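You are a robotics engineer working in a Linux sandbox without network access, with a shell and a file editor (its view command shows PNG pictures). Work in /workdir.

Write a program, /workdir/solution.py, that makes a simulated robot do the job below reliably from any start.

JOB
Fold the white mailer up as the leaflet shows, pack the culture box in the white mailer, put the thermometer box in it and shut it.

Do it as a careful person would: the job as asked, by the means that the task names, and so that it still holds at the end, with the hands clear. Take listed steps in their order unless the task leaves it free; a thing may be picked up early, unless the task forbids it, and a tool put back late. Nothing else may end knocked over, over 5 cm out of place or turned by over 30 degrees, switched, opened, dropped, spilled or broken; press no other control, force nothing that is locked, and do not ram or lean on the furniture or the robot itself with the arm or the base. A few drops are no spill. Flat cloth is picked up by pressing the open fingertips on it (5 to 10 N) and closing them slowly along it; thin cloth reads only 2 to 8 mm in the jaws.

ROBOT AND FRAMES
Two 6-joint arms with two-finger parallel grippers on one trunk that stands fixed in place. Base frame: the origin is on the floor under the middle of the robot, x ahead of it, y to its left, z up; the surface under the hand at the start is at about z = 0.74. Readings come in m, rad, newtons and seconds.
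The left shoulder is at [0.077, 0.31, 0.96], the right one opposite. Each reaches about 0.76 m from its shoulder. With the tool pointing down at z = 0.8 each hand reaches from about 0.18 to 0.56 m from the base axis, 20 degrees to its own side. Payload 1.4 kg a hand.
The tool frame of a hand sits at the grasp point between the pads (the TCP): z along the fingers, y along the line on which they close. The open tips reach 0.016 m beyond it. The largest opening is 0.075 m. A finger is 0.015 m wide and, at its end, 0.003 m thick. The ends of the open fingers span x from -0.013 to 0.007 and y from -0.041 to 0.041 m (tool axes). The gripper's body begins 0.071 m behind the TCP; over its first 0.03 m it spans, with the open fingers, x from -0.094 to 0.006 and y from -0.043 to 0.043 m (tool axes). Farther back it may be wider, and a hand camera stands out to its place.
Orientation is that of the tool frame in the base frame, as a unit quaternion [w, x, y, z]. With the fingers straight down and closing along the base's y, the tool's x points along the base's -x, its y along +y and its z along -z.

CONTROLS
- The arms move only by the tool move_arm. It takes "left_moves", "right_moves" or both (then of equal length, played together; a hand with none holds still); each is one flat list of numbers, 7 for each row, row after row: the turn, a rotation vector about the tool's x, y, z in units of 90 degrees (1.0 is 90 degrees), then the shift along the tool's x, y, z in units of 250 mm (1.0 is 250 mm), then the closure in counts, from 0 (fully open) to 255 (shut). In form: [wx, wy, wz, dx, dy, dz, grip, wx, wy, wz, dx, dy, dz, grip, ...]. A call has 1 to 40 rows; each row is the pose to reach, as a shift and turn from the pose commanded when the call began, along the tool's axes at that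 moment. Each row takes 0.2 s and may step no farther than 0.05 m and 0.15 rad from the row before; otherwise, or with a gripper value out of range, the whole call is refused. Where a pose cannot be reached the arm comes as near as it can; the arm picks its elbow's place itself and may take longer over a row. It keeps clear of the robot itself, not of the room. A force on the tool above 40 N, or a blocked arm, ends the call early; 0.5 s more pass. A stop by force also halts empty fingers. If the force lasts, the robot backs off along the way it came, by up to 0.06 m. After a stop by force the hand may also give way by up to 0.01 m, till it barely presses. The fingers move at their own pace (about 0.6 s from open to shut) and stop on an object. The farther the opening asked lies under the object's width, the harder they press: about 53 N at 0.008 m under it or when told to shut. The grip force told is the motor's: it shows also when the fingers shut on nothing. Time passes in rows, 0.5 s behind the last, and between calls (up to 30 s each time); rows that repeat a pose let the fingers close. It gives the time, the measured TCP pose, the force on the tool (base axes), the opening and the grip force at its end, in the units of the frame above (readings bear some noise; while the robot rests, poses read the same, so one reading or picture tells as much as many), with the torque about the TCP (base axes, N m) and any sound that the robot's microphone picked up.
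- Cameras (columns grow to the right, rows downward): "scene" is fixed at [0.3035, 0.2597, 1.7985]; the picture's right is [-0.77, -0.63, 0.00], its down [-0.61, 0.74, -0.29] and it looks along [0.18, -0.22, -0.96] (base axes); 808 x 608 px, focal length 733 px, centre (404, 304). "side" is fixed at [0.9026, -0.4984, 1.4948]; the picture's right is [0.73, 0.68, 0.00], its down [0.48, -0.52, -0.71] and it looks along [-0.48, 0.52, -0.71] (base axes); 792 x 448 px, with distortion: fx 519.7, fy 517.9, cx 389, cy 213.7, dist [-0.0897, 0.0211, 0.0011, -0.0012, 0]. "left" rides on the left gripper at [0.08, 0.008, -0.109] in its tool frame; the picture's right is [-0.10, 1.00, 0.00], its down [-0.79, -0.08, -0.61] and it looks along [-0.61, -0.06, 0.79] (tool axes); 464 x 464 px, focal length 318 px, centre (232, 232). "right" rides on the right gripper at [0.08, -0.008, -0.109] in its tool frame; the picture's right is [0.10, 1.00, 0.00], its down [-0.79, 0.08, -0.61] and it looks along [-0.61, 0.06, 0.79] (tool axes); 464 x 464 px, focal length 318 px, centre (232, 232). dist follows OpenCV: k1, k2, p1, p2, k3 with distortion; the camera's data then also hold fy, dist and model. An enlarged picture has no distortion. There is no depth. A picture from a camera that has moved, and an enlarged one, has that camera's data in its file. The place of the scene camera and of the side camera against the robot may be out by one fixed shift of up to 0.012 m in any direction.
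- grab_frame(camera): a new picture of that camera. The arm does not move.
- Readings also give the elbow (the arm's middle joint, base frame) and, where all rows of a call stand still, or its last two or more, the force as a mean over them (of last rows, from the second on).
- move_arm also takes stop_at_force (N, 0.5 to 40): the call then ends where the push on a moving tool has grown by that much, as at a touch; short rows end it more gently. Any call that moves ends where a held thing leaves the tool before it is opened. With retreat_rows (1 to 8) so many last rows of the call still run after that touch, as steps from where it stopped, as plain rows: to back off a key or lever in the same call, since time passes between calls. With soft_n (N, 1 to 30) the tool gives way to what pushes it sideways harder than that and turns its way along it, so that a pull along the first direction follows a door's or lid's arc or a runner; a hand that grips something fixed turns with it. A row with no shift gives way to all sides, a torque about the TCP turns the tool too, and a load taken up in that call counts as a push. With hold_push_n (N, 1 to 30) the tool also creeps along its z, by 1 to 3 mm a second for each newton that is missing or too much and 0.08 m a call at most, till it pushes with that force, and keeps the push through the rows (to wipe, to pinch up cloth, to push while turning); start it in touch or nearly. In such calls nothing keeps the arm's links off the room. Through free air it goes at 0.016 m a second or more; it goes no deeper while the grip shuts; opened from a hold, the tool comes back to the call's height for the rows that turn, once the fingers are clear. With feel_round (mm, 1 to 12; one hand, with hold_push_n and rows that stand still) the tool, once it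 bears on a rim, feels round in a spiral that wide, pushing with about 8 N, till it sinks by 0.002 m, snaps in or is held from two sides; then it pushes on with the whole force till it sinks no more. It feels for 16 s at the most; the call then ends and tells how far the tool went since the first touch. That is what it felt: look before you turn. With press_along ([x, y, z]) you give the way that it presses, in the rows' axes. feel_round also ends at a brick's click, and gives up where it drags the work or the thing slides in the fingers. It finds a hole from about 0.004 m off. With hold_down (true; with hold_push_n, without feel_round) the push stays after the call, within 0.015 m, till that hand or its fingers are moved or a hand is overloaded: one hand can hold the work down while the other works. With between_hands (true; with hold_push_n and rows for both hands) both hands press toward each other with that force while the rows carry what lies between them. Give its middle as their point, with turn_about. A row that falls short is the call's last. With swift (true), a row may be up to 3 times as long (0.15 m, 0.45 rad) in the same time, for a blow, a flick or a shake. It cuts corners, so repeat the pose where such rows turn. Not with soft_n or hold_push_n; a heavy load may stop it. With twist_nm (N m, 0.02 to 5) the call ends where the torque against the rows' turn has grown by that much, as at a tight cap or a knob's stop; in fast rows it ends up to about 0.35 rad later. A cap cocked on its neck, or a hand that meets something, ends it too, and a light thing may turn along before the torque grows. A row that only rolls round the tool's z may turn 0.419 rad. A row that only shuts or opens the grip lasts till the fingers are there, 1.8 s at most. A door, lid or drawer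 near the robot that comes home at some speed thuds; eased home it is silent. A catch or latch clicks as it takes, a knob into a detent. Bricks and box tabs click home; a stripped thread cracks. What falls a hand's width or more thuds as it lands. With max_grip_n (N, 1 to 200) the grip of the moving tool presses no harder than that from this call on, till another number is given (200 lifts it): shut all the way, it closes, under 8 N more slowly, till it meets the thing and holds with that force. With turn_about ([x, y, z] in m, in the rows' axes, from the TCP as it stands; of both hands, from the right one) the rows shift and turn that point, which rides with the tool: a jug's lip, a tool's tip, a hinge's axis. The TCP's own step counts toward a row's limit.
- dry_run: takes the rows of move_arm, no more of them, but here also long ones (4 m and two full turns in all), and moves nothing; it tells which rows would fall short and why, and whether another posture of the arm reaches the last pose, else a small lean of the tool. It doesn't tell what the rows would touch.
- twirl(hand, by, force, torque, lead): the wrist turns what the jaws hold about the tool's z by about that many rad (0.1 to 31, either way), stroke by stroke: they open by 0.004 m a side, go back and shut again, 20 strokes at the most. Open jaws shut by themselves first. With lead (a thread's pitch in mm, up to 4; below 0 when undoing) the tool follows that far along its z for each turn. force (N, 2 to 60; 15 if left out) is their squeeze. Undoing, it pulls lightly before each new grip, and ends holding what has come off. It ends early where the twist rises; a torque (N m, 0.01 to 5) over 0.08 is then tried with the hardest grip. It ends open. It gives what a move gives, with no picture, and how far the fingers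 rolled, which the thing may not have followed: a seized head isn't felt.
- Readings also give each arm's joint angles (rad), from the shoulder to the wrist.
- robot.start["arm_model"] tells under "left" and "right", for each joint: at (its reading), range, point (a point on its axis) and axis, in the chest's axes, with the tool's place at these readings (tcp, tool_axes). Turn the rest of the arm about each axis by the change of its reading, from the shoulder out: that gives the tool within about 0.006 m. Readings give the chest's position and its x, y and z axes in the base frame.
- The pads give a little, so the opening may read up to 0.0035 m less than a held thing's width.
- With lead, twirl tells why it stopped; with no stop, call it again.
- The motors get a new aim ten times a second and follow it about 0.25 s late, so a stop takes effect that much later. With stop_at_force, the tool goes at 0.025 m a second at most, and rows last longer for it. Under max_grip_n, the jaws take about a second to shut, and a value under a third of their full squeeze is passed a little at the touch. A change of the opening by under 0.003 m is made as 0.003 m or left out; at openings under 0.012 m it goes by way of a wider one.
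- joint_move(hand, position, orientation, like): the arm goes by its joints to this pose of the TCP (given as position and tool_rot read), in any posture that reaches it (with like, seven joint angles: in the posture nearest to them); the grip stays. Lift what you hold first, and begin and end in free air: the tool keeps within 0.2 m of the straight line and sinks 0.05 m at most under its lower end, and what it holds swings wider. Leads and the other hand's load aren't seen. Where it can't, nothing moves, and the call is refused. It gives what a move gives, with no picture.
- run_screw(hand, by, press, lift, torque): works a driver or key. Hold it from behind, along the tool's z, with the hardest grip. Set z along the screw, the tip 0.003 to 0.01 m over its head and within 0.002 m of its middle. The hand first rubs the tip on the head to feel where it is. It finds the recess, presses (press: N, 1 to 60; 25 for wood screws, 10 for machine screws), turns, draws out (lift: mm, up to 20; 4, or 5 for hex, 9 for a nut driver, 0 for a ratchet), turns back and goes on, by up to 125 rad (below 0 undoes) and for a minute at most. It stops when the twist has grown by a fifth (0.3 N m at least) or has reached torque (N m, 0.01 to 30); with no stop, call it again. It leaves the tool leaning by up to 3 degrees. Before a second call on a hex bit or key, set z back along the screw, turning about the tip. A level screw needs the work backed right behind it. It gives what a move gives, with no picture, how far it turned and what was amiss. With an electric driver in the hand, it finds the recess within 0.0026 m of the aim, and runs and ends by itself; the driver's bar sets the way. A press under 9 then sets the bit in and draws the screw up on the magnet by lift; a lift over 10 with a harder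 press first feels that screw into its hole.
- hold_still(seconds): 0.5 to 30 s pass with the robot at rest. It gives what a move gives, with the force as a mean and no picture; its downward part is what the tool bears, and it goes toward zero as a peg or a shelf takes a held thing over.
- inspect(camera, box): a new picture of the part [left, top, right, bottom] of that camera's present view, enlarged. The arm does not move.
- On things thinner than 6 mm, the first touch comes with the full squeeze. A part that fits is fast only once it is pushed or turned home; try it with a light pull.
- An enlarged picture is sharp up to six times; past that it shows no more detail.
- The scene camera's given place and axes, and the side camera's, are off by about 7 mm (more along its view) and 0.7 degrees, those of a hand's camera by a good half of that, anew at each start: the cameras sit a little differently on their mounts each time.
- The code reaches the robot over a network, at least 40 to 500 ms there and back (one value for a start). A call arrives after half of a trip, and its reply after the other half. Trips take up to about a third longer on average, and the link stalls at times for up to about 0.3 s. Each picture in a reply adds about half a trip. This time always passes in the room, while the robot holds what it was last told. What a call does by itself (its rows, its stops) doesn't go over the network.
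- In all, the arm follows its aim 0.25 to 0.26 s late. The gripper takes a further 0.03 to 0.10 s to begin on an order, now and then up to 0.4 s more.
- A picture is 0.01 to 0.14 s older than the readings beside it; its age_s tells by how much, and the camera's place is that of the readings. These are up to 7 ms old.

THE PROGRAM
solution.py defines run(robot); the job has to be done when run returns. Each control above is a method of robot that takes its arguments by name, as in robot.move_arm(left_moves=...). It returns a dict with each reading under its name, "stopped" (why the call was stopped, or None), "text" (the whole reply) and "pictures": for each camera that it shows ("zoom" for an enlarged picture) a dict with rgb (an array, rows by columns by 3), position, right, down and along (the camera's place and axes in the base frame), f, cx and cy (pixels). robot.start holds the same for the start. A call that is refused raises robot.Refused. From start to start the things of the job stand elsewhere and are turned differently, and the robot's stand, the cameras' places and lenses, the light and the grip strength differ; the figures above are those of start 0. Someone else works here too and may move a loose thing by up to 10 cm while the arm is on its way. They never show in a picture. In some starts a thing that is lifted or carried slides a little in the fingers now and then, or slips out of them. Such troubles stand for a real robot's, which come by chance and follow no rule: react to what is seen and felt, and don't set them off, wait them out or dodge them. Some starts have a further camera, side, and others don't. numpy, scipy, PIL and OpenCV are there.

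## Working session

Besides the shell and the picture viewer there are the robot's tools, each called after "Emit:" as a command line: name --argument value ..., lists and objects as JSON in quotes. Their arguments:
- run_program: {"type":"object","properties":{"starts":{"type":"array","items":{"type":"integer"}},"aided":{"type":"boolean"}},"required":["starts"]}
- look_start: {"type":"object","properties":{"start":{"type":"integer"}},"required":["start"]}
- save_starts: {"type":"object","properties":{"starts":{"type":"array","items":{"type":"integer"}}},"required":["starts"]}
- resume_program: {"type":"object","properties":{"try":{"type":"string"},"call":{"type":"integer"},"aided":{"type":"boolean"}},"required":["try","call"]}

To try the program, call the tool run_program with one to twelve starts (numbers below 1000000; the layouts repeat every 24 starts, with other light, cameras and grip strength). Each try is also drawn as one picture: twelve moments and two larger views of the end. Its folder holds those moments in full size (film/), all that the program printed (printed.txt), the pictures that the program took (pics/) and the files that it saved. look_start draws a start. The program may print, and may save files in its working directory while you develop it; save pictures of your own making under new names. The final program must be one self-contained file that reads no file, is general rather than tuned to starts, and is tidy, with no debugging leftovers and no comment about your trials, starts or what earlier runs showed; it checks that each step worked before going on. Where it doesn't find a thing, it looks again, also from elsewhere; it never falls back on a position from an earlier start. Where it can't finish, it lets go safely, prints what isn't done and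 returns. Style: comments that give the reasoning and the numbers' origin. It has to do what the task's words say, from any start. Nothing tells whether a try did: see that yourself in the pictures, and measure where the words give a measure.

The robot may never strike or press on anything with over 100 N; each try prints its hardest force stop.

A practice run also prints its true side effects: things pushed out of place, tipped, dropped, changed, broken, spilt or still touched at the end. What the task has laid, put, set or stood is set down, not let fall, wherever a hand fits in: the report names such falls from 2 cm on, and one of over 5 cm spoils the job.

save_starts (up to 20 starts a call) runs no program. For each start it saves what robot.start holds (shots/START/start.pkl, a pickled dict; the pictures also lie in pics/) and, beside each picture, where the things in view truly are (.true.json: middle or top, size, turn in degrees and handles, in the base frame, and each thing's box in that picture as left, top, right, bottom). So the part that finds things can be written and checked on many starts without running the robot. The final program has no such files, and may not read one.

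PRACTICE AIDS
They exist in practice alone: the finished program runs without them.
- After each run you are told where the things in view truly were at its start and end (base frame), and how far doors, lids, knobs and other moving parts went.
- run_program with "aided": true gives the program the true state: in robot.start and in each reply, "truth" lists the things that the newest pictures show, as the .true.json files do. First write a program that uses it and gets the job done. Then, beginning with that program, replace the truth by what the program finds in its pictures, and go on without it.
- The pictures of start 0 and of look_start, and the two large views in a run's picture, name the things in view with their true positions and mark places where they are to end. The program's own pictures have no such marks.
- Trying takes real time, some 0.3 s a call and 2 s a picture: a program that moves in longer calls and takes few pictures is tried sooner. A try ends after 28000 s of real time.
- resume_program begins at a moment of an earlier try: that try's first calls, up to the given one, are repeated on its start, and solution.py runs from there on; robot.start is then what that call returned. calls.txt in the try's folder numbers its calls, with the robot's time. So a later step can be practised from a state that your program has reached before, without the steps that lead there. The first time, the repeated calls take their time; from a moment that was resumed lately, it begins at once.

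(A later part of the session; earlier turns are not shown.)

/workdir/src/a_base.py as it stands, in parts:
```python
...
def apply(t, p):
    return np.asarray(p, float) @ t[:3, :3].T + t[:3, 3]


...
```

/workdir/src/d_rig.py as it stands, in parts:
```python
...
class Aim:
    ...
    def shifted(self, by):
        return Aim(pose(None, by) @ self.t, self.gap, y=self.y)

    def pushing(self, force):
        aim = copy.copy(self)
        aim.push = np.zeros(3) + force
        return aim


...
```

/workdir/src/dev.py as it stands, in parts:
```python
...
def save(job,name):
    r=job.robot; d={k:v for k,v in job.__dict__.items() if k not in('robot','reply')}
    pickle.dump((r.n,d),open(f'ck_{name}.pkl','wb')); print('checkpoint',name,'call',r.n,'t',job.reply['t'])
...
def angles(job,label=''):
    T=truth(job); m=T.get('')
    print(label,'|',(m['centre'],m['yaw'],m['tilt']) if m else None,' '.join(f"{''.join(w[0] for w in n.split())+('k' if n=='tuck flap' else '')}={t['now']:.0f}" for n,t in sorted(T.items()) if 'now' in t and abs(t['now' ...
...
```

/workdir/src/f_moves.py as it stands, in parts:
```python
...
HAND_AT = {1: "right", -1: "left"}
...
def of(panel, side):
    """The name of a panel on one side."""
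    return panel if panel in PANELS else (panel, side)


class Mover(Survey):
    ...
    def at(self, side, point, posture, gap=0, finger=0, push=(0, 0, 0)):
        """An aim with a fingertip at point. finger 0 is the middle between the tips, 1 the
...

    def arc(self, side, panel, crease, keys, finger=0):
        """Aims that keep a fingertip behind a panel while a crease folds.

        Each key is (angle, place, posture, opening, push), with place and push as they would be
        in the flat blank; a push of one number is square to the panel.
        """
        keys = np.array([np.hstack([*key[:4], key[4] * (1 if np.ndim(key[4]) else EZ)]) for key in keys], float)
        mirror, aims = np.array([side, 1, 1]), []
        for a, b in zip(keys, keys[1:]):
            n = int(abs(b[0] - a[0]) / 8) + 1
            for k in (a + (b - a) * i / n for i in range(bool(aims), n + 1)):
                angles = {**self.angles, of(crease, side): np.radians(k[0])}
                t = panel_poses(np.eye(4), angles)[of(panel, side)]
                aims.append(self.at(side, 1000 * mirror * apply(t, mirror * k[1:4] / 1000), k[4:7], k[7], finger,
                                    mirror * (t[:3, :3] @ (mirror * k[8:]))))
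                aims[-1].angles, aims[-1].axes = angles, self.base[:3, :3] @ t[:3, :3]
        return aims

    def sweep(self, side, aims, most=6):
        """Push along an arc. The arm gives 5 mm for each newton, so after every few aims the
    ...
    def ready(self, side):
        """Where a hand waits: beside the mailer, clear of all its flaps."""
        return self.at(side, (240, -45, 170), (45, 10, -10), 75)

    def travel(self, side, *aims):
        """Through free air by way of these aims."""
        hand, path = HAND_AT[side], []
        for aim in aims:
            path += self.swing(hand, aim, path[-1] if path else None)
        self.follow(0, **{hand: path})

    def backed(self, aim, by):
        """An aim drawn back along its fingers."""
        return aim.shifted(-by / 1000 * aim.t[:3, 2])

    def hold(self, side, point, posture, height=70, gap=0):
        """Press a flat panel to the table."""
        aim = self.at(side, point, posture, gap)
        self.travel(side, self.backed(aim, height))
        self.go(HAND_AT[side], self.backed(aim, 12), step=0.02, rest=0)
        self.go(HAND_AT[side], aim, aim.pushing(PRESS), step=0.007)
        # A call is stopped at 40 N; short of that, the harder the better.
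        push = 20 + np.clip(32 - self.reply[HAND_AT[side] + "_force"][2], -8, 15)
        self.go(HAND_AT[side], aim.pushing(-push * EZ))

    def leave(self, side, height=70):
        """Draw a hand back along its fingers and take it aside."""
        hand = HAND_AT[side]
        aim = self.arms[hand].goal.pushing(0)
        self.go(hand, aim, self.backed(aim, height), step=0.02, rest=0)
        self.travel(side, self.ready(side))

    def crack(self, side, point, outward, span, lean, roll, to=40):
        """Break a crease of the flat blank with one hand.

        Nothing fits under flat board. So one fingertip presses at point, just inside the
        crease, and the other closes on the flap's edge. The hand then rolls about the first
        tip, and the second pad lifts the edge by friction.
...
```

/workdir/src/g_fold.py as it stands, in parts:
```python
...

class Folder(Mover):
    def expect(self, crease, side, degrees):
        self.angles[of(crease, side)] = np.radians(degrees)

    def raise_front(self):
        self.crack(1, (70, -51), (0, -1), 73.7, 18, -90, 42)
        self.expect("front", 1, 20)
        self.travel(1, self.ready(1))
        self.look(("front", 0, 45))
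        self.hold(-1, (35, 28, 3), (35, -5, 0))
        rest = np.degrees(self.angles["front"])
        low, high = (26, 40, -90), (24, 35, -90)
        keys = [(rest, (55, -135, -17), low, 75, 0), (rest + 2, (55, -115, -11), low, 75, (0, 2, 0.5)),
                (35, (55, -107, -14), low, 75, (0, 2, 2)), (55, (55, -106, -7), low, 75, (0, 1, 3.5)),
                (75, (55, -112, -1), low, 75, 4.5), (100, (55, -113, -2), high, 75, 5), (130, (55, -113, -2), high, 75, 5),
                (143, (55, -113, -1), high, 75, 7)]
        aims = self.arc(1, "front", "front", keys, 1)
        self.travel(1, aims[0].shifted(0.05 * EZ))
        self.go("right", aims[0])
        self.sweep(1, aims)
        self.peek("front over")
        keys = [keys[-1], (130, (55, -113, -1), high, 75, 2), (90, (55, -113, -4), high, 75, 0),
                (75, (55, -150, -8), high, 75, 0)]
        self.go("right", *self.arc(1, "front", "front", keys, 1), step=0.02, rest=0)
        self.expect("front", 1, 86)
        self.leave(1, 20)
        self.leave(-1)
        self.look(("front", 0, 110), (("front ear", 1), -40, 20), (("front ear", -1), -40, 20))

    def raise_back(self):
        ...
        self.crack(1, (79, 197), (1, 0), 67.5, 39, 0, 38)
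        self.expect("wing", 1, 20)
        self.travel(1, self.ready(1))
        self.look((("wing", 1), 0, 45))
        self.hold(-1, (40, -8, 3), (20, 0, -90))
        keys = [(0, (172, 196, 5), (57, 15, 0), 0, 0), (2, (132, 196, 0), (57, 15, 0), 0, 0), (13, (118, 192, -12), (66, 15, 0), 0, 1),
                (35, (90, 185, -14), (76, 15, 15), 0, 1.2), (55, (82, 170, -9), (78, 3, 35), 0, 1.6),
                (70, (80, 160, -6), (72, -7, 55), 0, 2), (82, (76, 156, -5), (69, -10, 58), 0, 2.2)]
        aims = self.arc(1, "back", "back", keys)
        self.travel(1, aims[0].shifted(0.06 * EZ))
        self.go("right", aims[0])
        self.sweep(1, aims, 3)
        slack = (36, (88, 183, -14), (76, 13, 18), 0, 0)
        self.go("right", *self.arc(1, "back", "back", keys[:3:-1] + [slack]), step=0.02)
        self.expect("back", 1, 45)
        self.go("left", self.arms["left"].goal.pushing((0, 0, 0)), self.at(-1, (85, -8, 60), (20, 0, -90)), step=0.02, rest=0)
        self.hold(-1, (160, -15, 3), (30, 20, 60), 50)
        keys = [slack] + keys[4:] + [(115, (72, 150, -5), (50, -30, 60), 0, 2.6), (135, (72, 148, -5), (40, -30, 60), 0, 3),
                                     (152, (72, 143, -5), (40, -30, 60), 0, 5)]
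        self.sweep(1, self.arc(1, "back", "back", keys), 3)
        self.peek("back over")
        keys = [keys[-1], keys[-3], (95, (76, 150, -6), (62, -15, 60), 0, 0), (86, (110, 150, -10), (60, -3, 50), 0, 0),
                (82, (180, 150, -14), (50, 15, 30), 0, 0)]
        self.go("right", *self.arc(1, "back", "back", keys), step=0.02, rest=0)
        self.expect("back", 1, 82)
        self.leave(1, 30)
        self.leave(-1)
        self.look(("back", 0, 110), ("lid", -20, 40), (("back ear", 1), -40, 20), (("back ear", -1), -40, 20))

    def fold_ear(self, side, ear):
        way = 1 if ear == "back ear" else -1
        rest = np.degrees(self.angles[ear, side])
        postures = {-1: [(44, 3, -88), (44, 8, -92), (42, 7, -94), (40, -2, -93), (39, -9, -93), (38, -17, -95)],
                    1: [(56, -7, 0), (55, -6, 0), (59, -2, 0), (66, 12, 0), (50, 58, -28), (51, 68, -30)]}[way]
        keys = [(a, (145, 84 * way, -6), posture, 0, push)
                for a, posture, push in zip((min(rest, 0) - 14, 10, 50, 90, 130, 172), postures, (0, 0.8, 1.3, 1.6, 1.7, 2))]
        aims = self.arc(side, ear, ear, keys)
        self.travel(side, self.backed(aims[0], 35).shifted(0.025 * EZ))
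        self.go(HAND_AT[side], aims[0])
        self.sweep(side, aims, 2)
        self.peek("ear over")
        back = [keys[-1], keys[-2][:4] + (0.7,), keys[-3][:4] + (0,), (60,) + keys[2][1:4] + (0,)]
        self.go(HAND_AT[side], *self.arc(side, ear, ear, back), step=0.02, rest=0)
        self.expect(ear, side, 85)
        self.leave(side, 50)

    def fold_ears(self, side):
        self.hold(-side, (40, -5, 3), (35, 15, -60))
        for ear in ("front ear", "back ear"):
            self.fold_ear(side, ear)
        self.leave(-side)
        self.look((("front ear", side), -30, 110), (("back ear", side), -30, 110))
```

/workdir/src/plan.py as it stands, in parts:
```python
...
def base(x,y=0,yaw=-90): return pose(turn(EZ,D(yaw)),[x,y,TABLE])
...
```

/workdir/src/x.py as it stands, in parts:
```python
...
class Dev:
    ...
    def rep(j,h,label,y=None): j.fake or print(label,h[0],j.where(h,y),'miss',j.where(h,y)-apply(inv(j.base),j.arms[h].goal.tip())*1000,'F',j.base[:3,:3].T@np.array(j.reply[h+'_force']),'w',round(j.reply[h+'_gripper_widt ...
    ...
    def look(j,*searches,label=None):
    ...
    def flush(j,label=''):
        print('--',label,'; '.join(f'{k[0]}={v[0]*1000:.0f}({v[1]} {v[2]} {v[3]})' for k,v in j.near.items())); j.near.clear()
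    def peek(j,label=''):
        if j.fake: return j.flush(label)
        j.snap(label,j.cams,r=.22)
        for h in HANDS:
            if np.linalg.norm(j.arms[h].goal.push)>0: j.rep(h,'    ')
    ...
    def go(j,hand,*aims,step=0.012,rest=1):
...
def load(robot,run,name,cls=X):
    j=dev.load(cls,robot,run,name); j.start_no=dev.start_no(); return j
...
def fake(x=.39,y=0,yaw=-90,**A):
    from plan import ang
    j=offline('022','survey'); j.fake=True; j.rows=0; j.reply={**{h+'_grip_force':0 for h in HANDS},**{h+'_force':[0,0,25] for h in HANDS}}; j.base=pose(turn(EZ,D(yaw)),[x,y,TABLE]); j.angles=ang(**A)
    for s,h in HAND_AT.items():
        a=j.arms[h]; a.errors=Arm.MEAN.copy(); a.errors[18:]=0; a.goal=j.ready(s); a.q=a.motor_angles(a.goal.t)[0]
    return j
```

```bash
cd /workdir && python - <<'E'
s=open('src/f_moves.py').read()
s=s.replace("def arc(self, side, panel, crease, keys, finger=0):","def arc(self, side, panel, creases, keys, finger=0):")
s=s.replace("angles = {**self.angles, of(crease, side): np.radians(k[0])}","angles = {**self.angles, **{of(crease, side): np.radians(k[0]) for crease in creases}}")
s=s.replace("while a crease folds","while creases fold")
s=s.replace("n = int(abs(b[0] - a[0]) / 8) + 1","n = int(abs(b[0] - a[0]) * len(creases) / 8) + 1")
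open('src/f_moves.py','w').write(s)
s=open('src/g_fold.py').read()
s=s.replace('"front", "front", keys','"front", ["front"], keys').replace('"back", "back", keys','"back", ["back"], keys').replace("ear, ear,","ear, [ear],")
s=s.replace("self.hold(-side, (40, -5, 3), (35, 15, -60))","self.hold(-side, *FLOOR_HOLD)").replace("class Folder","FLOOR_HOLD = (33, -3, 3), (26, -5, -90)\n\n\nclass Folder").replace("130, 172), postures","130, 163), postures")
s+='''
    def fold_side(self, side):
        hand = HAND_AT[side]
        self.crack(side, (167.5, -8), (1, 0), 67.5, 20, 0, 32)
        self.expect("inner", side, 13)
        self.travel(side, self.ready(side))
        self.look((("inner", side), 0, 40))
        self.hold(-side, *FLOOR_HOLD)
        low = (54, 16, 0)
        entry = self.at(side, (255, -15, 7), low)
        self.travel(side, entry.shifted(0.06 * EZ))
        self.go(hand, entry, self.at(side, (226, -15, 6), low), step=0.008)
        place = (217, -18, -4)
        keys = [(4, (219, -16, -6), low, 0, 0.3), (25, place, (52, 19, 0), 0, 1), (55, place, (47, 23, 0), 0, 1.2),
                (91, place, (42, 28, 0), 0, 1.5)]
        self.sweep(side, self.arc(side, "inner", ["outer"], keys, 1), 2)
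        self.expect("outer", side, 91)
        self.peek("outer up")
        place = (218, -18, -1)
        keys = [(10, (217, -18, -4), (42, 28, 0), 0, 2), (25, place, (36, 37, 0), 50, 3), (45, place, (29, 52, 0), 52, 3.5)]
        self.sweep(side, self.arc(side, "inner", ["top", "inner"], keys, 1), 3)
        self.peek("level")
        self.grip_limit = 25
        keys = [keys[-1], (56, place, (28, 62, 0), 48, (0, 0, 3)), (67, place, (27, 72, 0), 39, (-1, 0, 1.5)),
                (80, place, (26, 86, 0), 24, 0), (90, (213, -16, 0), (26, 90, 0), 9, 0)]
        for a, b in zip(keys, keys[1:]):
            self.go(hand, *self.arc(side, "inner", ["top", "inner"], [a, b], 1), step=0.008)
            self.peek(f"down {b[0]}")
        shut = self.arms[hand].goal
        self.go(hand, Aim(shut.t, 0), rest=4)
        self.peek("pinched"); self.rep(hand, "pinched")
        self.grip_limit = 200
        self.go(hand, Aim(shut.t, 0.025), rest=2)
        self.expect("top", side, 90)
        self.expect("inner", side, 90)
        self.leave(side)
        self.leave(-side)
        self.look((("outer", side), 0, 100))
'''
open('src/g_fold.py','w').write(s)
E
cat > /tmp/p2.py <<'E'
import sys; sys.path.insert(0,'/workdir/src')
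from x import *
for x in (.34,.39):
    print('=====',x); j=fake(x,f=83,b=83,fe=90,be=90,wR=18); j.fold_side(1); 
j.fold_side(-1)
j=fake(.34,f=83,b=78,fe=-23,be=-10,wR=18); j.fold_ears(1); j.fold_ears(-1)
E
python /tmp/p2.py
cat > solution.py <<'E'
import sys; sys.path.insert(0,'/workdir/src')
from x import *
def run(robot):
    j=load(robot,'034','ears'); j.watch=('right outer wall','right wall top','right inner wall'); j.cams=('side','left')
    j.fold_side(1)
    dev.save(j,'side1')
E
```

```text
===== 0.34
-- fold_side96 r:wing+=2(f+2 crack144 ); r:front ear+=1(rail crack149 ); r:back ear+=4(f+2 crack149 )
-- outer up l:tuck=3(rail hold100 ); r:inner+=-3(f+tip sweep76 oR18)
-- level r:inner+=-1(f+tip sweep76 iR35 tR35); r:outer+=-0(f-tip sweep76 iR45 tR45); r:top+=1(f-tip sweep76 iR38 tR38); r:front ear+=2(f-tip sweep76 iR45 tR45)
-- down 56 r:outer+=-1(f-tip fold_side116 iR52 tR52); r:top+=4(f-tip fold_side116 iR45 tR45); r:inner+=-1(f+tip fold_side116 iR45 tR45); r:front ear+=1(f-tip fold_side116 iR52 tR52)
-- down 67 r:outer+=-1(f-tip fold_side116 iR56 tR56); r:top+=4(f-tip fold_side116 iR63 tR63); r:inner+=-1(f+tip fold_side116 iR56 tR56); r:front ear+=0(f-tip fold_side116 iR63 tR63)
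-- down 80 r:outer+=-1(f-tip fold_side116 iR70 tR70); r:top+=2(f-1 fold_side116 iR80 tR80); r:inner+=-1(f+tip fold_side116 iR67 tR67); r:front ear+=1(f-tip fold_side116 iR70 tR70)
-- down 90 r:outer+=-1(f-tip fold_side116 iR80 tR80); r:top+=1(f+1 fold_side116 iR90 tR90); r:inner+=-1(f+1 fold_side116 iR90 tR90); r:front ear+=2(f-tip fold_side116 iR80 tR80)
-- pinched r:outer+=-3(f-1 fold_side119 ); r:top+=-3(f-1 fold_side119 ); r:inner+=-11(rail fold_side119 ); r:front ear+=-1(f-tip fold_side119 )
!! clearance 0 ('cam', 'plate', 4) of 5 call leave111
-- fold_side127 r:outer+=1(f-tip fold_side122 ); r:top+=2(f-1 fold_side122 ); r:inner+=-11(rail fold_side122 ); r:front ear+=4(f-tip fold_side122 ); l:lid=-2(f+2 leave112 ); l:tuck=-1(f+2 leave112 ); l:back ear-=4(f+tip leave112 ); l:wing-=-4(f+2 leave112 )
===== 0.39
-- fold_side96 r:wing+=2(f+2 crack144 ); r:front ear+=1(rail crack149 ); r:back ear+=4(f+2 crack149 )
-- outer up r:inner+=-3(f+tip sweep76 oR18)
-- level r:inner+=-1(f+tip sweep76 iR35 tR35); r:outer+=-0(f-tip sweep76 iR45 tR45); r:top+=1(f-tip sweep76 iR38 tR38); r:front ear+=2(f-tip sweep76 iR45 tR45)
-- down 56 r:outer+=-1(f-tip fold_side116 iR52 tR52); r:top+=4(f-tip fold_side116 iR45 tR45); r:inner+=-1(f+tip fold_side116 iR45 tR45); r:front ear+=1(f-tip fold_side116 iR52 tR52)
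-- down 67 r:outer+=-1(f-tip fold_side116 iR56 tR56); r:top+=4(f-tip fold_side116 iR63 tR63); r:inner+=-1(f+tip fold_side116 iR56 tR56); r:front ear+=0(f-tip fold_side116 iR63 tR63)
-- down 80 r:outer+=-1(f-tip fold_side116 iR70 tR70); r:top+=2(f-1 fold_side116 iR80 tR80); r:inner+=-1(f+tip fold_side116 iR67 tR67); r:front ear+=1(f-tip fold_side116 iR70 tR70)
-- down 90 r:outer+=-1(f-tip fold_side116 iR80 tR80); r:top+=1(f+1 fold_side116 iR90 tR90); r:inner+=-1(f+1 fold_side116 iR90 tR90); r:front ear+=2(f-tip fold_side116 iR80 tR80)
-- pinched r:outer+=-3(f-1 fold_side119 ); r:top+=-3(f-1 fold_side119 ); r:inner+=-11(rail fold_side119 ); r:front ear+=-1(f-tip fold_side119 )
-- fold_side127 r:outer+=1(f-tip fold_side122 ); r:top+=2(f-1 fold_side122 ); r:inner+=-11(rail fold_side122 ); r:front ear+=4(f-tip fold_side122 ); l:lid=-1(f+2 leave112 ); l:tuck=-1(f+3 leave112 ); l:wing-=-1(f+2 leave112 )
-- fold_side96 l:front ear-=1(rail crack149 ); l:back ear-=4(f-2 crack149 )
-- outer up l:inner-=-3(f-tip sweep76 oL18)
-- level l:inner-=-1(f-tip sweep76 iL35 tL35); l:outer-=-0(f+tip sweep76 iL45 tL45); l:top-=1(f+tip sweep76 iL38 tL38); l:front ear-=2(f+tip sweep76 iL45 tL45)
-- down 56 l:outer-=-1(f+tip fold_side116 iL52 tL52); l:top-=4(f+tip fold_side116 iL45 tL45); l:inner-=-1(f-tip fold_side116 iL45 tL45); l:front ear-=1(f+tip fold_side116 iL52 tL52)
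-- down 67 l:outer-=-1(f+tip fold_side116 iL56 tL56); l:top-=4(f+tip fold_side116 iL63 tL63); l:inner-=-1(f-tip fold_side116 iL56 tL56); l:front ear-=0(f+tip fold_side116 iL63 tL63)
-- down 80 l:outer-=-1(f+tip fold_side116 iL70 tL70); l:top-=2(f+1 fold_side116 iL80 tL80); l:inner-=-1(f-tip fold_side116 iL67 tL67); l:front ear-=1(f+tip fold_side116 iL70 tL70)
-- down 90 l:outer-=-1(f+tip fold_side116 iL80 tL80); l:top-=1(f-1 fold_side116 iL90 tL90); l:inner-=-1(f-1 fold_side116 iL90 tL90); l:front ear-=2(f+tip fold_side116 iL80 tL80)
-- pinched l:outer-=-3(f+1 fold_side119 ); l:top-=-3(f+1 fold_side119 ); l:inner-=-11(rail fold_side119 ); l:front ear-=-1(f+tip fold_side119 )
-- fold_side127 l:outer-=1(f+tip fold_side122 ); l:top-=2(f+1 fold_side122 ); l:inner-=-11(rail fold_side122 ); l:front ear-=4(f+1 fold_side122 ); r:lid=-1(f-2 leave112 ); r:tuck=-1(f-3 leave112 ); r:wing+=-8(f-2 leave112 )
-- ear over r:front ear+=-3(f+tip fold_ear76 feR-37); r:front ear+=-3(f-1 sweep76 feR-14)
!! clearance 2 ('rail', 'rail', 0) of 1 call sweep76
!! clearance 2 ('rail', 'rail', 0) of 1 call sweep76
-- ear over r:front ear+=-1(f-tip fold_ear80 feR60); r:back ear+=-3(f+tip fold_ear76 beR-24); r:front ear+=2(f+1 sweep76 beR123)
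!! clearance 2 ('rail', 'rail', 0) of 22 call fold_ear80
-- fold_ears89 r:back ear+=1(f+tip fold_ear80 beR60); r:front ear+=2(f+1 fold_ear80 beR123)
-- ear over l:front ear-=-3(f-tip fold_ear76 feL-37); l:front ear-=-3(f+1 sweep76 feL-14)
!! clearance 2 ('rail', 'rail', 0) of 1 call sweep76
!! clearance 2 ('rail', 'rail', 0) of 1 call sweep76
-- ear over l:front ear-=-1(f+tip fold_ear80 feL60); l:back ear-=-3(f-tip fold_ear76 beL-24); l:front ear-=2(f-1 sweep76 beL123)
!! clearance 2 ('rail', 'rail', 0) of 22 call fold_ear80
-- fold_ears89 l:back ear-=1(f-tip fold_ear80 beL60); l:front ear-=2(f-1 fold_ear80 beL123); r:back ear+=1(f-tip leave112 ); r:wing+=-1(f-2 leave112 )
```

```bash
cd /workdir && python - <<'E'
s=open('src/f_moves.py').read()
s=s.replace("""        self.go(hand, aim, self.backed(aim, height), step=0.02, rest=0)
        self.travel(side, self.ready(side))
""","""        self.go(hand, aim, self.backed(aim, height), step=0.02, rest=0)
        self.travel(side, self.aside(side, self.arms[hand].goal), self.ready(side))

    def aside(self, side, aim):
        \"\"\"An aim moved up and out of the mailer, where the hand can turn without meeting the lid.\"\"\"
        x, y, z = 1000 * apply(inv(self.base), aim.tip())
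        return aim.shifted(self.base[:3, :3] @ [side * max(0, 150 - side * x), 0, max(0, 110 - z)] / 1000)
""")
s=s.replace("self.travel(side, self.backed(aim, height))","self.travel(side, self.aside(side, self.backed(aim, height)), self.backed(aim, height))")
s=s.replace("def leave(self, side, height=70)","def leave(self, side, height=80)").replace("posture, height=70, gap=0)","posture, height=80, gap=0)")
open('src/f_moves.py','w').write(s)
s=open('src/g_fold.py').read()
s=s.replace("""    def fold_ears(self, side):
        self.hold(-side, *FLOOR_HOLD)""","""    def fold_ears(self, side):
        self.hold(-side, (38, -2, 3), (29, -5, -90))""").replace("130, 163), postures","130, 161), postures")
s=s.replace("""        self.expect("top", side, 90)
        self.expect("inner", side, 90)
""","").replace("""        shut = self.arms[hand].goal
""","""        shut = self.arms[hand].goal
        self.expect("top", side, 90)
        self.expect("inner", side, 90)
""").replace("self.leave(side)\n        self.leave(-side)\n        self.look(((\"outer\"","self.leave(side, 60)\n        self.leave(-side)\n        self.look(((\"outer\"")
s=s.replace("(167.5, -8), (1, 0), 67.5, 20, 0, 32)","(167.5, -10), (1, 0), 67.5, 24, 0, 32)")
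open('src/g_fold.py','w').write(s)
E
python /tmp/p2.py | grep -E '!!|fold_(side|ears)[0-9]+ [rl]:'|cut -c1-250
```

```text
-- fold_side96 r:front ear+=0(f+3 crack154 )
!! clearance 0 ('cam', 'plate', 4) of 5 call leave111
-- fold_side127 r:outer+=1(f-tip fold_side124 ); r:top+=2(f+1 fold_side124 ); r:inner+=1(f+1 fold_side124 ); r:front ear+=4(f-tip fold_side124 )
-- fold_side96 r:front ear+=0(f+3 crack154 )
-- fold_side127 r:outer+=1(f-tip fold_side124 ); r:top+=2(f+1 fold_side124 ); r:inner+=1(f+1 fold_side124 ); r:front ear+=4(f-tip fold_side124 )
-- fold_side96 l:front ear-=0(f-3 crack154 )
-- fold_side127 l:outer-=1(f+tip fold_side124 ); l:top-=2(f-1 fold_side124 ); l:inner-=1(f-1 fold_side124 ); l:front ear-=4(f+1 fold_side124 )
-- fold_ears89 r:back ear+=1(f+tip fold_ear80 beR60); r:front ear+=2(f+1 fold_ear80 beR123)
-- fold_ears89 l:back ear-=1(f-tip fold_ear80 beL60); l:front ear-=2(f-1 fold_ear80 beL123)
```

Emit:
resume_program --try "runs/034_start12" --call 248 --aided true

```text
start 12: the program ran to its end; ended at 522 s after 58 calls; force stops 0; side effects: none; picture: runs/035_start12/film.png
truly, at the start (base frame, m): white mailer middle [0.395, 0.006, 0.741], turned -90.0 degrees; culture box middle [0.415, 0.313, 0.749], turned 2.0 degrees; white mailer inside top [0.399, 0.006, 0.743], turned -90.0 degrees; thermometer box middle [0.505, -0.293, 0.749], turned -89.0 degrees; white mailer right front ear middle [0.304, -0.122, 0.741], turned to -0.0 degrees (shut 90.0, open 0.0); white mailer left inner wall middle [0.395, 0.21, 0.741], turned to 0.0 degrees (shut 90.0, open 0.0); white mailer left wall top middle [0.395, 0.175, 0.741], turned to 0.0 degrees (shut 90.0, open 0.0); white mailer left outer wall middle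 [0.395, 0.141, 0.741], turned to 0.0 degrees (shut 90.0, open 0.0); white mailer right outer wall middle [0.396, -0.129, 0.741], turned to 0.0 degrees (shut 90.0, open 0.0); white mailer left front ear middle [0.303, 0.133, 0.741], turned to -0.0 degrees (shut 90.0, open 0.0); white mailer right wall top middle [0.396, -0.164, 0.741], turned to 0.0 degrees (shut 90.0, open 0.0); white mailer front wall middle [0.303, 0.005, 0.741], turned to 0.0 degrees (shut 90.0, open 0.0); white mailer right inner wall middle [0.396, -0.199, 0.741], turned to 0.0 degrees (shut 90.0, open 0.0); white mailer left back ear middle [0.487, 0.133, 0.741], turned to 0.0 degrees (shut 90.0, open 0.0); white mailer right back ear middle [0.487, -0.121, 0.741], turned to 0.0 degrees (shut 90.0, open 0.0); white mailer back wall middle [0.488, 0.006, 0.741], turned to -0.0 degrees (shut 90.0, open 0.0)
truly, at the end (base frame, m): white mailer middle [0.396, 0.006, 0.741], turned -92.0 degrees; culture box middle [0.415, 0.313, 0.749], turned 2.0 degrees; white mailer inside top [0.4, 0.005, 0.743], turned -92.0 degrees; thermometer box middle [0.505, -0.293, 0.749], turned -89.0 degrees; white mailer right inner wall middle [0.392, -0.124, 0.824], turned to 62.6 degrees (shut 90.0, open 0.0); white mailer right wall top middle [0.392, -0.138, 0.794], turned to 5.8 degrees (shut 90.0, open 0.0); white mailer left inner wall middle [0.403, 0.21, 0.742], turned to 0.1 degrees (shut 90.0, open 0.0); white mailer left wall top middle [0.402, 0.175, 0.742], turned to 0.0 degrees (shut 90.0, open 0.0); white mailer right outer wall middle [0.392, -0.117, 0.767], turned to 52.1 degrees (shut 90.0, open 0.0); white mailer right front ear middle [0.35, -0.09, 0.778], turned to 96.6 degrees (shut 90.0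, open 0.0); white mailer left front ear middle [0.356, 0.104, 0.778], turned to 95.9 degrees (shut 90.0, open 0.0); white mailer right lid wing middle [0.5, -0.112, 0.857], turned to 18.3 degrees (shut 90.0, open 0.0); white mailer left outer wall middle [0.401, 0.14, 0.742], turned to 0.0 degrees (shut 90.0, open 0.0); white mailer left lid wing middle [0.514, 0.117, 0.854], turned to 0.0 degrees (shut 90.0, open 0.0); white mailer right back ear middle [0.443, -0.095, 0.781], turned to 91.3 degrees (shut 90.0, open 0.0); white mailer left back ear middle [0.449, 0.101, 0.78], turned to 95.0 degrees (shut 90.0, open 0.0)
truly, parts that move: white mailer right front ear turns from 90 (shut) to 0 (open) degrees: -0 at the start, -22.8 to 170.6 on the way, 96.6 at the end; white mailer left inner wall turns from 90 (shut) to 0 (open) degrees: 0 at the start, 0 to 0.1 on the way, 0.1 at the end; white mailer left wall top turns from 90 (shut) to 0 (open) degrees: 0 at the start, 0 to 0 on the way, 0 at the end; white mailer left outer wall turns from 90 (shut) to 0 (open) degrees: 0 at the start, 0 to 0 on the way, 0 at the end; white mailer right outer wall turns from 90 (shut) to 0 (open) degrees: 0 at the start, -0.1 to 94.8 on the way, 52.1 at the end; white mailer left front ear turns from 90 (shut) to 0 (open) degrees: -0 at the start, -22.8 to 168.9 on the way, 95.9 at the end; white mailer right wall top turns from 90 (shut) to 0 (open) degrees: 0 at the start, -0.6 to 17 on the way, 5.8 at the end; white mailer front wall turns from 90 (shut) to 0 (open) degrees: 0 at the start, 0 to 88 on the way, 74.4 at the end
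3 -5.9 -7. ] F [-1.1 -2.9 30.1] w 0.0 35.9
     r [ 98.6 -18.3 112.5] miss [ 0.3 -0.3 -2.8] F [ 1.  -2.2  0.6] w 0.0 40.3
    row=92.0 rwt=7.3 riw=23.1 @0.396,0.005,-92 push [-0.  -0.   2.2] miss [ 2.2 -2.5  3.3] F [-0.3  3.1  2.9]
    row=94.1 rwt=10.9 riw=28.9 @0.396,0.005,-92 push [-0.  -0.   1.7] miss [ 3.8 -0.6  0.7] F [0.1 1.9 3.2]
    row=94.8 rwt=15.6 riw=38.0 @0.396,0.005,-92 push [-0.3  0.1  1.8] miss [3.9 0.8 0.4] F [0.6 1.5 2.5]
    row=94.7 rwt=16.5 riw=49.5 @0.396,0.005,-92 push [-0.8 -0.1  1.3] miss [ 2.3  1.1 -2. ] F [-0.7  1.6  3.4]
    row=92.9 rwt=17.0 riw=71.0 @0.396,0.005,-92 push [-0.8 -0.   2. ] miss [-1.6  1.6  1.5] F [0.7 2.6 2. ]
    row=92.8 rwt=16.8 riw=77.2 @0.396,0.005,-92 push [-0.9 -0.4  1.5] miss [-2.3  0.5  1.2] F [2.  2.6 3.4]
    row=92.8 rwt=16.8 riw=77.4 @0.396,0.005,-92 push [-0.7 -0.5  1.4] miss [-2.7  1.4  1.1] F [2.3 1.2 3.6]
level | ([0.396, 0.005, 0.741], -92.0, 0) bw=61 fw=74 lbe=95 lfe=96 rbe=97 rfe=100 riw=78 rlw=18 row=93 rwt=17
     l [-42.1  -9.6  -4.8] miss [-9.1 -6.6 -7.8] F [-0.8 -1.6 30.5] w 0.0 35.0
     r [ 55.1 -16.6  69.8] miss [ 2.8  1.4 -1.1] F [ 2.2 -1.2  3.6] w 52.6 0.4
down 56 | ([0.396, 0.005, 0.741], -92.0, 0) bw=62 fw=74 lbe=95 lfe=96 rbe=96 rfe=101 riw=94 rlw=18 row=93 rwt=8
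     l [-41.9  -8.8  -4.5] miss [-8.9 -5.8 -7.5] F [-1.1 -1.4 29.1] w 0.0 35.7
     r [ 55.  -16.5  64. ] miss [ 0.8  1.5 11.1] F [ 5.4 -7.  15.9] w 48.0 6.6
down 67 | ([0.396, 0.005, 0.741], -92.0, 0) bw=62 fw=74 lbe=95 lfe=96 rbe=93 rfe=97 riw=104 rlw=18 row=92 rwt=6
     l [-41.9  -8.8  -4.5] miss [-8.9 -5.8 -7.5] F [-1.1 -1.5 29.6] w 0.0 35.6
     r [ 61.9 -15.7  58.5] miss [-0.5  2.3 21.5] F [ 9.  -7.2 19.6] w 44.1 24.0
down 80 | ([0.396, 0.005, 0.741], -92.0, 0) bw=63 fw=74 lbe=95 lfe=96 rbe=94 rfe=97 riw=103 rlw=18 row=92 rwt=7
     l [-42.2  -8.6  -4.5] miss [-9.2 -5.6 -7.5] F [-0.3 -1.6 29.2] w 0.0 35.9
down 90 | ([0.396, 0.005, 0.741], -92.0, 0) bw=63 fw=74 lbe=95 lfe=96 rbe=94 rfe=97 riw=103 rlw=18 row=92 rwt=7
     l [-42.2  -8.6  -4.5] miss [-9.2 -5.6 -7.5] F [-1.9 -1.7 32.4] w 0.0 35.0
pinched | ([0.396, 0.005, 0.741], -92.0, 0) bw=64 fw=74 lbe=95 lfe=96 rbe=95 rfe=98 riw=102 rlw=18 row=92 rwt=6
     l [-42.2  -8.6  -4.5] miss [-9.2 -5.6 -7.5] F [-2.3 -2.9 31.5] w 0.0 35.5
pinched r [ 81.5 -14.2  56.5] miss [-17.9   1.8  32.2] F [ 3.3 -6.6 16.7] w 43.7 27.3
fold_side127 | 0.86 moved 0,1,0.0 front=74 back=65 oR=45(52!) tR=88(6!) iR=92(63!) feR=96 beR=91 wR=19 feL=96 beL=95
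checkpoint side1 call 306 t 521.2
```

```bash
cd /workdir
python - <<'E'
s=open('src/g_fold.py').read()
s=s.replace('''    def fold_side(self, side):''','''    def right_wall(self, side, wall):
        way = 1 if wall == "back" else -1
        posture = (58, -10, 0) if wall == "back" else (36, 25, -90)
        place, rest = (86, 61.5 * way + 42 * way, -6), np.degrees(self.angles[wall])
        keys = [(rest - 14, place, posture, 0, 0), (rest, place, posture, 0, 0.5), (95, place, posture, 0, 2.5)]
        aims = self.arc(side, wall, [wall], keys)
        start = self.backed(aims[0], 50)
        self.travel(side, start)
        self.go(HAND_AT[side], aims[0])
        self.sweep(side, aims, 3)
        self.peek("pushed")
        self.go(HAND_AT[side], aims[1].pushing(0), aims[0], start, rest=0)
        self.peek("released")
        self.leave(side, 10)

    def fold_side(self, side):''')
open('src/g_fold.py','w').write(s)
E
cat > /tmp/p2.py <<'E'
import sys; sys.path.insert(0,'/workdir/src')
from x import *
for x in (.34,.39):
    print('=====',x); j=fake(x,f=75,b=65,fe=90,be=90,wR=18); j.hold(1,*FLOOR_HOLD); j.right_wall(-1,'front'); j.right_wall(-1,'back'); j.flush()
E
python /tmp/p2.py
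cat > solution.py <<'E'
import sys; sys.path.insert(0,'/workdir/src')
from x import *
def run(robot):
    j=load(robot,'034','ears'); j.watch=('front wall','back wall'); j.cams=('scene',)
    j.hold(1,*FLOOR_HOLD); j.right_wall(-1,'front'); j.right_wall(-1,'back'); j.leave(1); j.look(('front',60,95),('back',50,95))
    dev.save(j,'walls'); j.watch=(); j.cams=('left',)
    j.fold_side(1)
E
```

```text
===== 0.34
-- pushed l:front=-3(f+tip right_wall99 front61); l:front ear-=-2(f+tip right_wall99 front61); l:front=-3(f+1 sweep76 front61)
-- released l:front=-3(f+1 right_wall102 front61); l:front ear-=-2(f-tip right_wall102 front68)
-- pushed l:wing-=-12(rail right_wall99 back51); l:back=-3(f-tip right_wall99 back51); l:back ear-=-3(f-tip sweep76 back58); r:lid=-1(rail sweep76 back95); r:tuck=-2(j5 sweep76 back95); r:wing+=0(j5 sweep76 back95)
-- released l:back=-3(f-tip right_wall102 back51); l:lid=3(f-tip right_wall102 back58); l:back ear-=-3(f-tip right_wall102 back58); l:wing-=-12(rail right_wall102 back51)
--  l:wing-=3(f-tip leave112 )
===== 0.39
-- pushed l:front=-3(f+tip right_wall99 front61); l:front ear-=-2(f+tip right_wall99 front61); l:front=-3(f+1 sweep76 front61)
-- released l:front=-3(f+1 right_wall102 front61); l:front ear-=-2(f-tip right_wall102 front68)
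-- pushed l:wing-=-12(rail right_wall99 back51); l:back=-3(f-tip right_wall99 back51); l:back ear-=-3(f-tip sweep76 back58); r:lid=-1(rail sweep76 back95); r:tuck=-2(j5 sweep76 back95); r:wing+=0(j5 sweep76 back95)
-- released l:back=-3(f-tip right_wall102 back51); l:lid=3(f-tip right_wall102 back58); l:back ear-=-3(f-tip right_wall102 back58); l:wing-=-12(rail right_wall102 back51)
!! reach 0.05 ('left', 1) of 15 call leave112
--  l:wing-=3(f-tip leave112 )
```

Emit:
resume_program --try "runs/034_start12" --call 248 --aided true

```text
start 12: the program crashed; ended at 470 s after 26 calls; force stops 0; side effects: kit box is still touched; picture: runs/036_start12/film.png
truly, at the start (base frame, m): white mailer middle [0.395, 0.006, 0.741], turned -90.0 degrees; culture box middle [0.415, 0.313, 0.749], turned 2.0 degrees; white mailer inside top [0.399, 0.006, 0.743], turned -90.0 degrees; thermometer box middle [0.505, -0.293, 0.749], turned -89.0 degrees; white mailer right front ear middle [0.304, -0.122, 0.741], turned to -0.0 degrees (shut 90.0, open 0.0); white mailer left inner wall middle [0.395, 0.21, 0.741], turned to 0.0 degrees (shut 90.0, open 0.0); white mailer left wall top middle [0.395, 0.175, 0.741], turned to 0.0 degrees (shut 90.0, open 0.0); white mailer left outer wall middle [0.395, 0.141, 0.741], turned to 0.0 degrees (shut 90.0, open 0.0); white mailer right outer wall middle [0.396, -0.129, 0.741], turned to 0.0 degrees (shut 90.0, open 0.0); white mailer left front ear middle [0.303, 0.133, 0.741], turned to -0.0 degrees (shut 90.0, open 0.0); white mailer right wall top middle [0.396, -0.164, 0.741], turned to 0.0 degrees (shut 90.0, open 0.0); white mailer front wall middle [0.303, 0.005, 0.741], turned to 0.0 degrees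 (shut 90.0, open 0.0); white mailer right inner wall middle [0.396, -0.199, 0.741], turned to 0.0 degrees (shut 90.0, open 0.0); white mailer left back ear middle [0.487, 0.133, 0.741], turned to 0.0 degrees (shut 90.0, open 0.0); white mailer right back ear middle [0.487, -0.121, 0.741], turned to 0.0 degrees (shut 90.0, open 0.0); white mailer back wall middle [0.488, 0.006, 0.741], turned to -0.0 degrees (shut 90.0, open 0.0)
truly, at the end (base frame, m): white mailer middle [0.396, 0.007, 0.741], turned -92.0 degrees; culture box middle [0.415, 0.313, 0.749], turned 2.0 degrees; white mailer inside top [0.4, 0.007, 0.743], turned -92.0 degrees; thermometer box middle [0.505, -0.293, 0.749], turned -89.0 degrees; white mailer left lid wing middle [0.497, 0.118, 0.86], turned to 1.4 degrees (shut 90.0, open 0.0); white mailer right front ear middle [0.355, -0.088, 0.775], turned to 96.5 degrees (shut 90.0, open 0.0); white mailer right back ear middle [0.436, -0.094, 0.778], turned to 91.3 degrees (shut 90.0, open 0.0); white mailer front wall middle [0.331, 0.009, 0.773], turned to 83.5 degrees (shut 90.0, open 0.0); white mailer left back ear middle [0.443, 0.103, 0.778], turned to 95.0 degrees (shut 90.0, open 0.0); white mailer back wall middle [0.466, 0.004, 0.772], turned to 73.9 degrees (shut 90.0, open 0.0); white mailer right outer wall middle [0.391, -0.128, 0.742], turned to 0.0 degrees (shut 90.0, open 0.0); white mailer left outer wall middle [0.401, 0.142, 0.742], turned to 0.0 degrees (shut 90.0, open 0.0); white mailer left wall top middle [0.403, 0.177, 0.742], turned to 0.0 degrees (shut 90.0, open 0.0); white mailer right wall top middle [0.39, -0.163, 0.742], turned to -0.0 degrees (shut 90.0, open 0.0); white mailer left inner wall middle [0.404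, 0.211, 0.742], turned to 0.1 degrees (shut 90.0, open 0.0); white mailer left front ear middle [0.362, 0.105, 0.775], turned to 95.9 degrees (shut 90.0, open 0.0)
truly, parts that move: white mailer right front ear turns from 90 (shut) to 0 (open) degrees: -0 at the start, -0 to 96.7 on the way, 96.5 at the end; white mailer left inner wall turns from 90 (shut) to 0 (open) degrees: 0 at the start, 0 to 0.1 on the way, 0.1 at the end; white mailer left wall top turns from 90 (shut) to 0 (open) degrees: 0 at the start, 0 to 0 on the way, 0 at the end; white mailer left outer wall turns from 90 (shut) to 0 (open) degrees: 0 at the start, 0 to 0 on the way, 0 at the end; white mailer right outer wall turns from 90 (shut) to 0 (open) degrees: 0 at the start, 0 to 0 on the way, 0 at the end; white mailer left front ear turns from 90 (shut) to 0 (open) degrees: -0 at the start, -0 to 95.9 on the way, 95.9 at the end; white mailer right wall top turns from 90 (shut) to 0 (open) degrees: 0 at the start, 0 to 0 on the way, -0 at the end; white mailer front wall turns from 90 (shut) to 0 (open) degrees: 0 at the start, 0 to 92.2 on the way, 83.5 at the end
] F [ 4.1 -2.9 30.9] w 0.0 39.9
    fw=83.5 bw=61.8 @0.396,0.007,-92 push [-0.   0.   0.2] miss [-6.1 -9.9 -3.2] F [1.7 0.3 3.9]
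    fw=83.5 bw=69.1 @0.396,0.007,-92 push [0.8 0.9 1. ] miss [ -4.4 -10.9  -1.3] F [1.9 0.8 6.2]
    fw=83.5 bw=81.1 @0.396,0.007,-92 push [1.1 1.8 1.9] miss [ 4.2  7.1 -1.1] F [2.3 1.2 6.5]
    fw=83.5 bw=85.4 @0.396,0.007,-92 push [0.5 1.3 3. ] miss [ 4.2  2.2 -8.8] F [1.3 2.5 9. ]
    fw=83.5 bw=86.5 @0.396,0.007,-92 push [-0.8  1.8  4.5] miss [ 3.1  1.8 -7.4] F [-0.6  2.3 10.4]
pushed | ([0.396, 0.007, 0.741], -92.0, 0) bw=86 fw=84 lbe=95 lfe=96 llw=2 l=-10 rbe=91 rfe=96
     l [-82.9  72.5  46.4] miss [3.1 7.2 2.4] F [ 0.6 10.5 -1.4] w 0.0 39.8
     r [42.1 -5.2 -1.6] miss [ 9.1 -2.2 -4.6] F [ 4.5 -2.7 32.5] w 0.0 40.0
released | ([0.396, 0.007, 0.741], -92.0, 0) bw=74 fw=84 lbe=95 lfe=96 llw=1 rbe=91 rfe=96
     r [42.1 -5.2 -1.6] miss [ 9.1 -2.2 -4.6] F [ 2.6 -3.1 29.7] w 0.0 40.3
!! reach 0.01 ('left', 1) of 2 call 274
!! reach -0.18 ('left', 3) of 19 call 275
Traceback (most recent call last):
  File "solution.py", line 5, in run
    j.hold(1,*FLOOR_HOLD); j.right_wall(-1,'front'); j.right_wall(-1,'back'); j.leave(1); j.look(('front',60,95),('back',50,95))
                                                     ~~~~~~~~~~~~^^^^^^^^^^^
  File "/workdir/src/g_fold.py", line 104, in right_wall
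    self.leave(side, 10)
    ~~~~~~~~~~^^^^^^^^^^
  File "/workdir/src/f_moves.py", line 112, in leave
    self.travel(side, self.aside(side, self.arms[hand].goal), self.ready(side))
    ~~~~~~~~~~~^^^^^^^^^^^^^^^^^^^^^^^^^^^^^^^^^^^^^^^^^^^^^^^^^^^^^^^^^^^^^^^^
  File "/workdir/src/f_moves.py", line 91, in travel
    self.follow(0, **{hand: path})
    ~~~~~~~~~~~^^^^^^^^^^^^^^^^^^^
  File "/workdir/src/x.py", line 65, in follow
    if not j.fake: return super().follow(rest,**paths)
                          ~~~~~~~~~~~~~~^^^^^^^^^^^^^^
  File "/workdir/src/d_rig.py", line 195, in follow
    wanted = {hand: self.commands(self.arms[hand], path) for hand, path in paths.items()}
                    ~~~~~~~~~~~~~^^^^^^^^^^^^^^^^^^^^^^^
  File "/workdir/src/d_rig.py", line 181, in commands
    raise Trouble("the %s hand cannot reach %s" % (arm.hand, np.round(aim.tip(), 3)))
d_rig.Trouble: the left hand cannot reach [0.5 0.1 0.8]
```

```bash
cd /workdir
python - <<'E'
s=open('src/g_fold.py').read()
s=s.replace("""(143, (55, -113, -1), high, 75, 7)]""","""(145, (55, -113, -1), high, 75, 9), (162, (55, -114, -1), high, 75, 20)]""")
s=s.replace("""keys = [keys[-1], (130, (55, -113, -1), high, 75, 2),""","""keys = [keys[-1], (140, (55, -113, -1), high, 75, 3),""")
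s=s.replace("self.hold(-1, (35, 28, 3), (35, -5, 0))","self.hold(-1, (35, 30, 3), (35, -5, 0))")
s=s.replace("self.hold(-1, (160, -15, 3), (30, 20, 60), 50)","self.hold(-1, (196, -10, 3), (25, 20, 60), 50)")
i=s.index("        keys = [slack] + keys[4:]"); k=s.index("        self.sweep(1, self.arc(1, \"back\", [\"back\"], keys), 3)")
s=s[:i]+"""        keys = [slack] + keys[4:] + [(110, (72, 146, -5), (52, -28, 60), 0, 2.8), (135, (70, 118, -3), (36, -30, 60), 0, 4.5),
                                     (145, (70, 114, -3), (32, -30, 60), 0, 9), (162, (70, 114, -2), (28, -30, 60), 0, 20)]
"""+s[k:]
s=s.replace("keys = [keys[-1], keys[-3], (95,","keys = [keys[-1], keys[-3][:4] + (2,), keys[-4][:4] + (1,), (95,")
s=s.replace('(("front ear", 1), -40, 20), (("front ear", -1), -40, 20)','(("front ear", 1), -60, 20), (("front ear", -1), -60, 20)').replace('(("back ear", 1), -40, 20), (("back ear", -1), -40, 20)','(("back ear", 1), -60, 20), (("back ear", -1), -60, 20)')
open('src/g_fold.py','w').write(s)
E
cat > /tmp/p2.py <<'E'
import sys; sys.path.insert(0,'/workdir/src')
from x import *
for x in (.34,.39):
    print('=====',x); j=fake(x); j.raise_front(); j.raise_back()
E
python /tmp/p2.py | cut -c1-330
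cat > solution.py <<'E'
import sys; sys.path.insert(0,'/workdir/src')
from x import *
def run(robot):
    j=load(robot,'022','survey'); j.watch=('front wall','right front ear'); j.cams=('side',)
    j.travel(1,j.ready(1)); j.travel(-1,j.ready(-1)); j.look()
    j.raise_front(); dev.save(j,'front')
    j.watch=('back wall','lid','right back ear','front wall')
    j.raise_back(); dev.save(j,'back')
E
```

```text
===== 0.34
-- raise_front15 
-- front over r:front=-1(f+tip sweep76 front162)
-- raise_front34 r:front=-1(f+tip raise_front30 front162)
-- raise_back37 
-- raise_back41 r:table=4(f-tip crack141 )
-- back over r:wing+=-1(f-tip sweep76 back70); r:wing+=-3(f+2 sweep76 back37); r:lid=-1(f-tip sweep76 back66); r:back=-1(f-tip sweep76 back162)
-- raise_back65 r:back=-1(f-tip raise_back61 back162); r:lid=1(f-tip raise_back61 back129); r:wing+=2(f-tip raise_back61 back93)
===== 0.39
-- raise_front15 
-- front over r:front=-1(f+tip sweep76 front162)
-- raise_front34 r:front=-1(f+tip raise_front30 front162)
-- raise_back37 
-- raise_back41 r:table=4(f-tip crack141 )
-- back over r:wing+=-1(f-tip sweep76 back70); r:wing+=-3(f+2 sweep76 back37); r:lid=-1(f-tip sweep76 back66); r:back=-1(f-tip sweep76 back162)
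-- raise_back65 r:back=-1(f-tip raise_back61 back162); r:lid=1(f-tip raise_back61 back129); r:wing+=2(f-tip raise_back61 back93)
```

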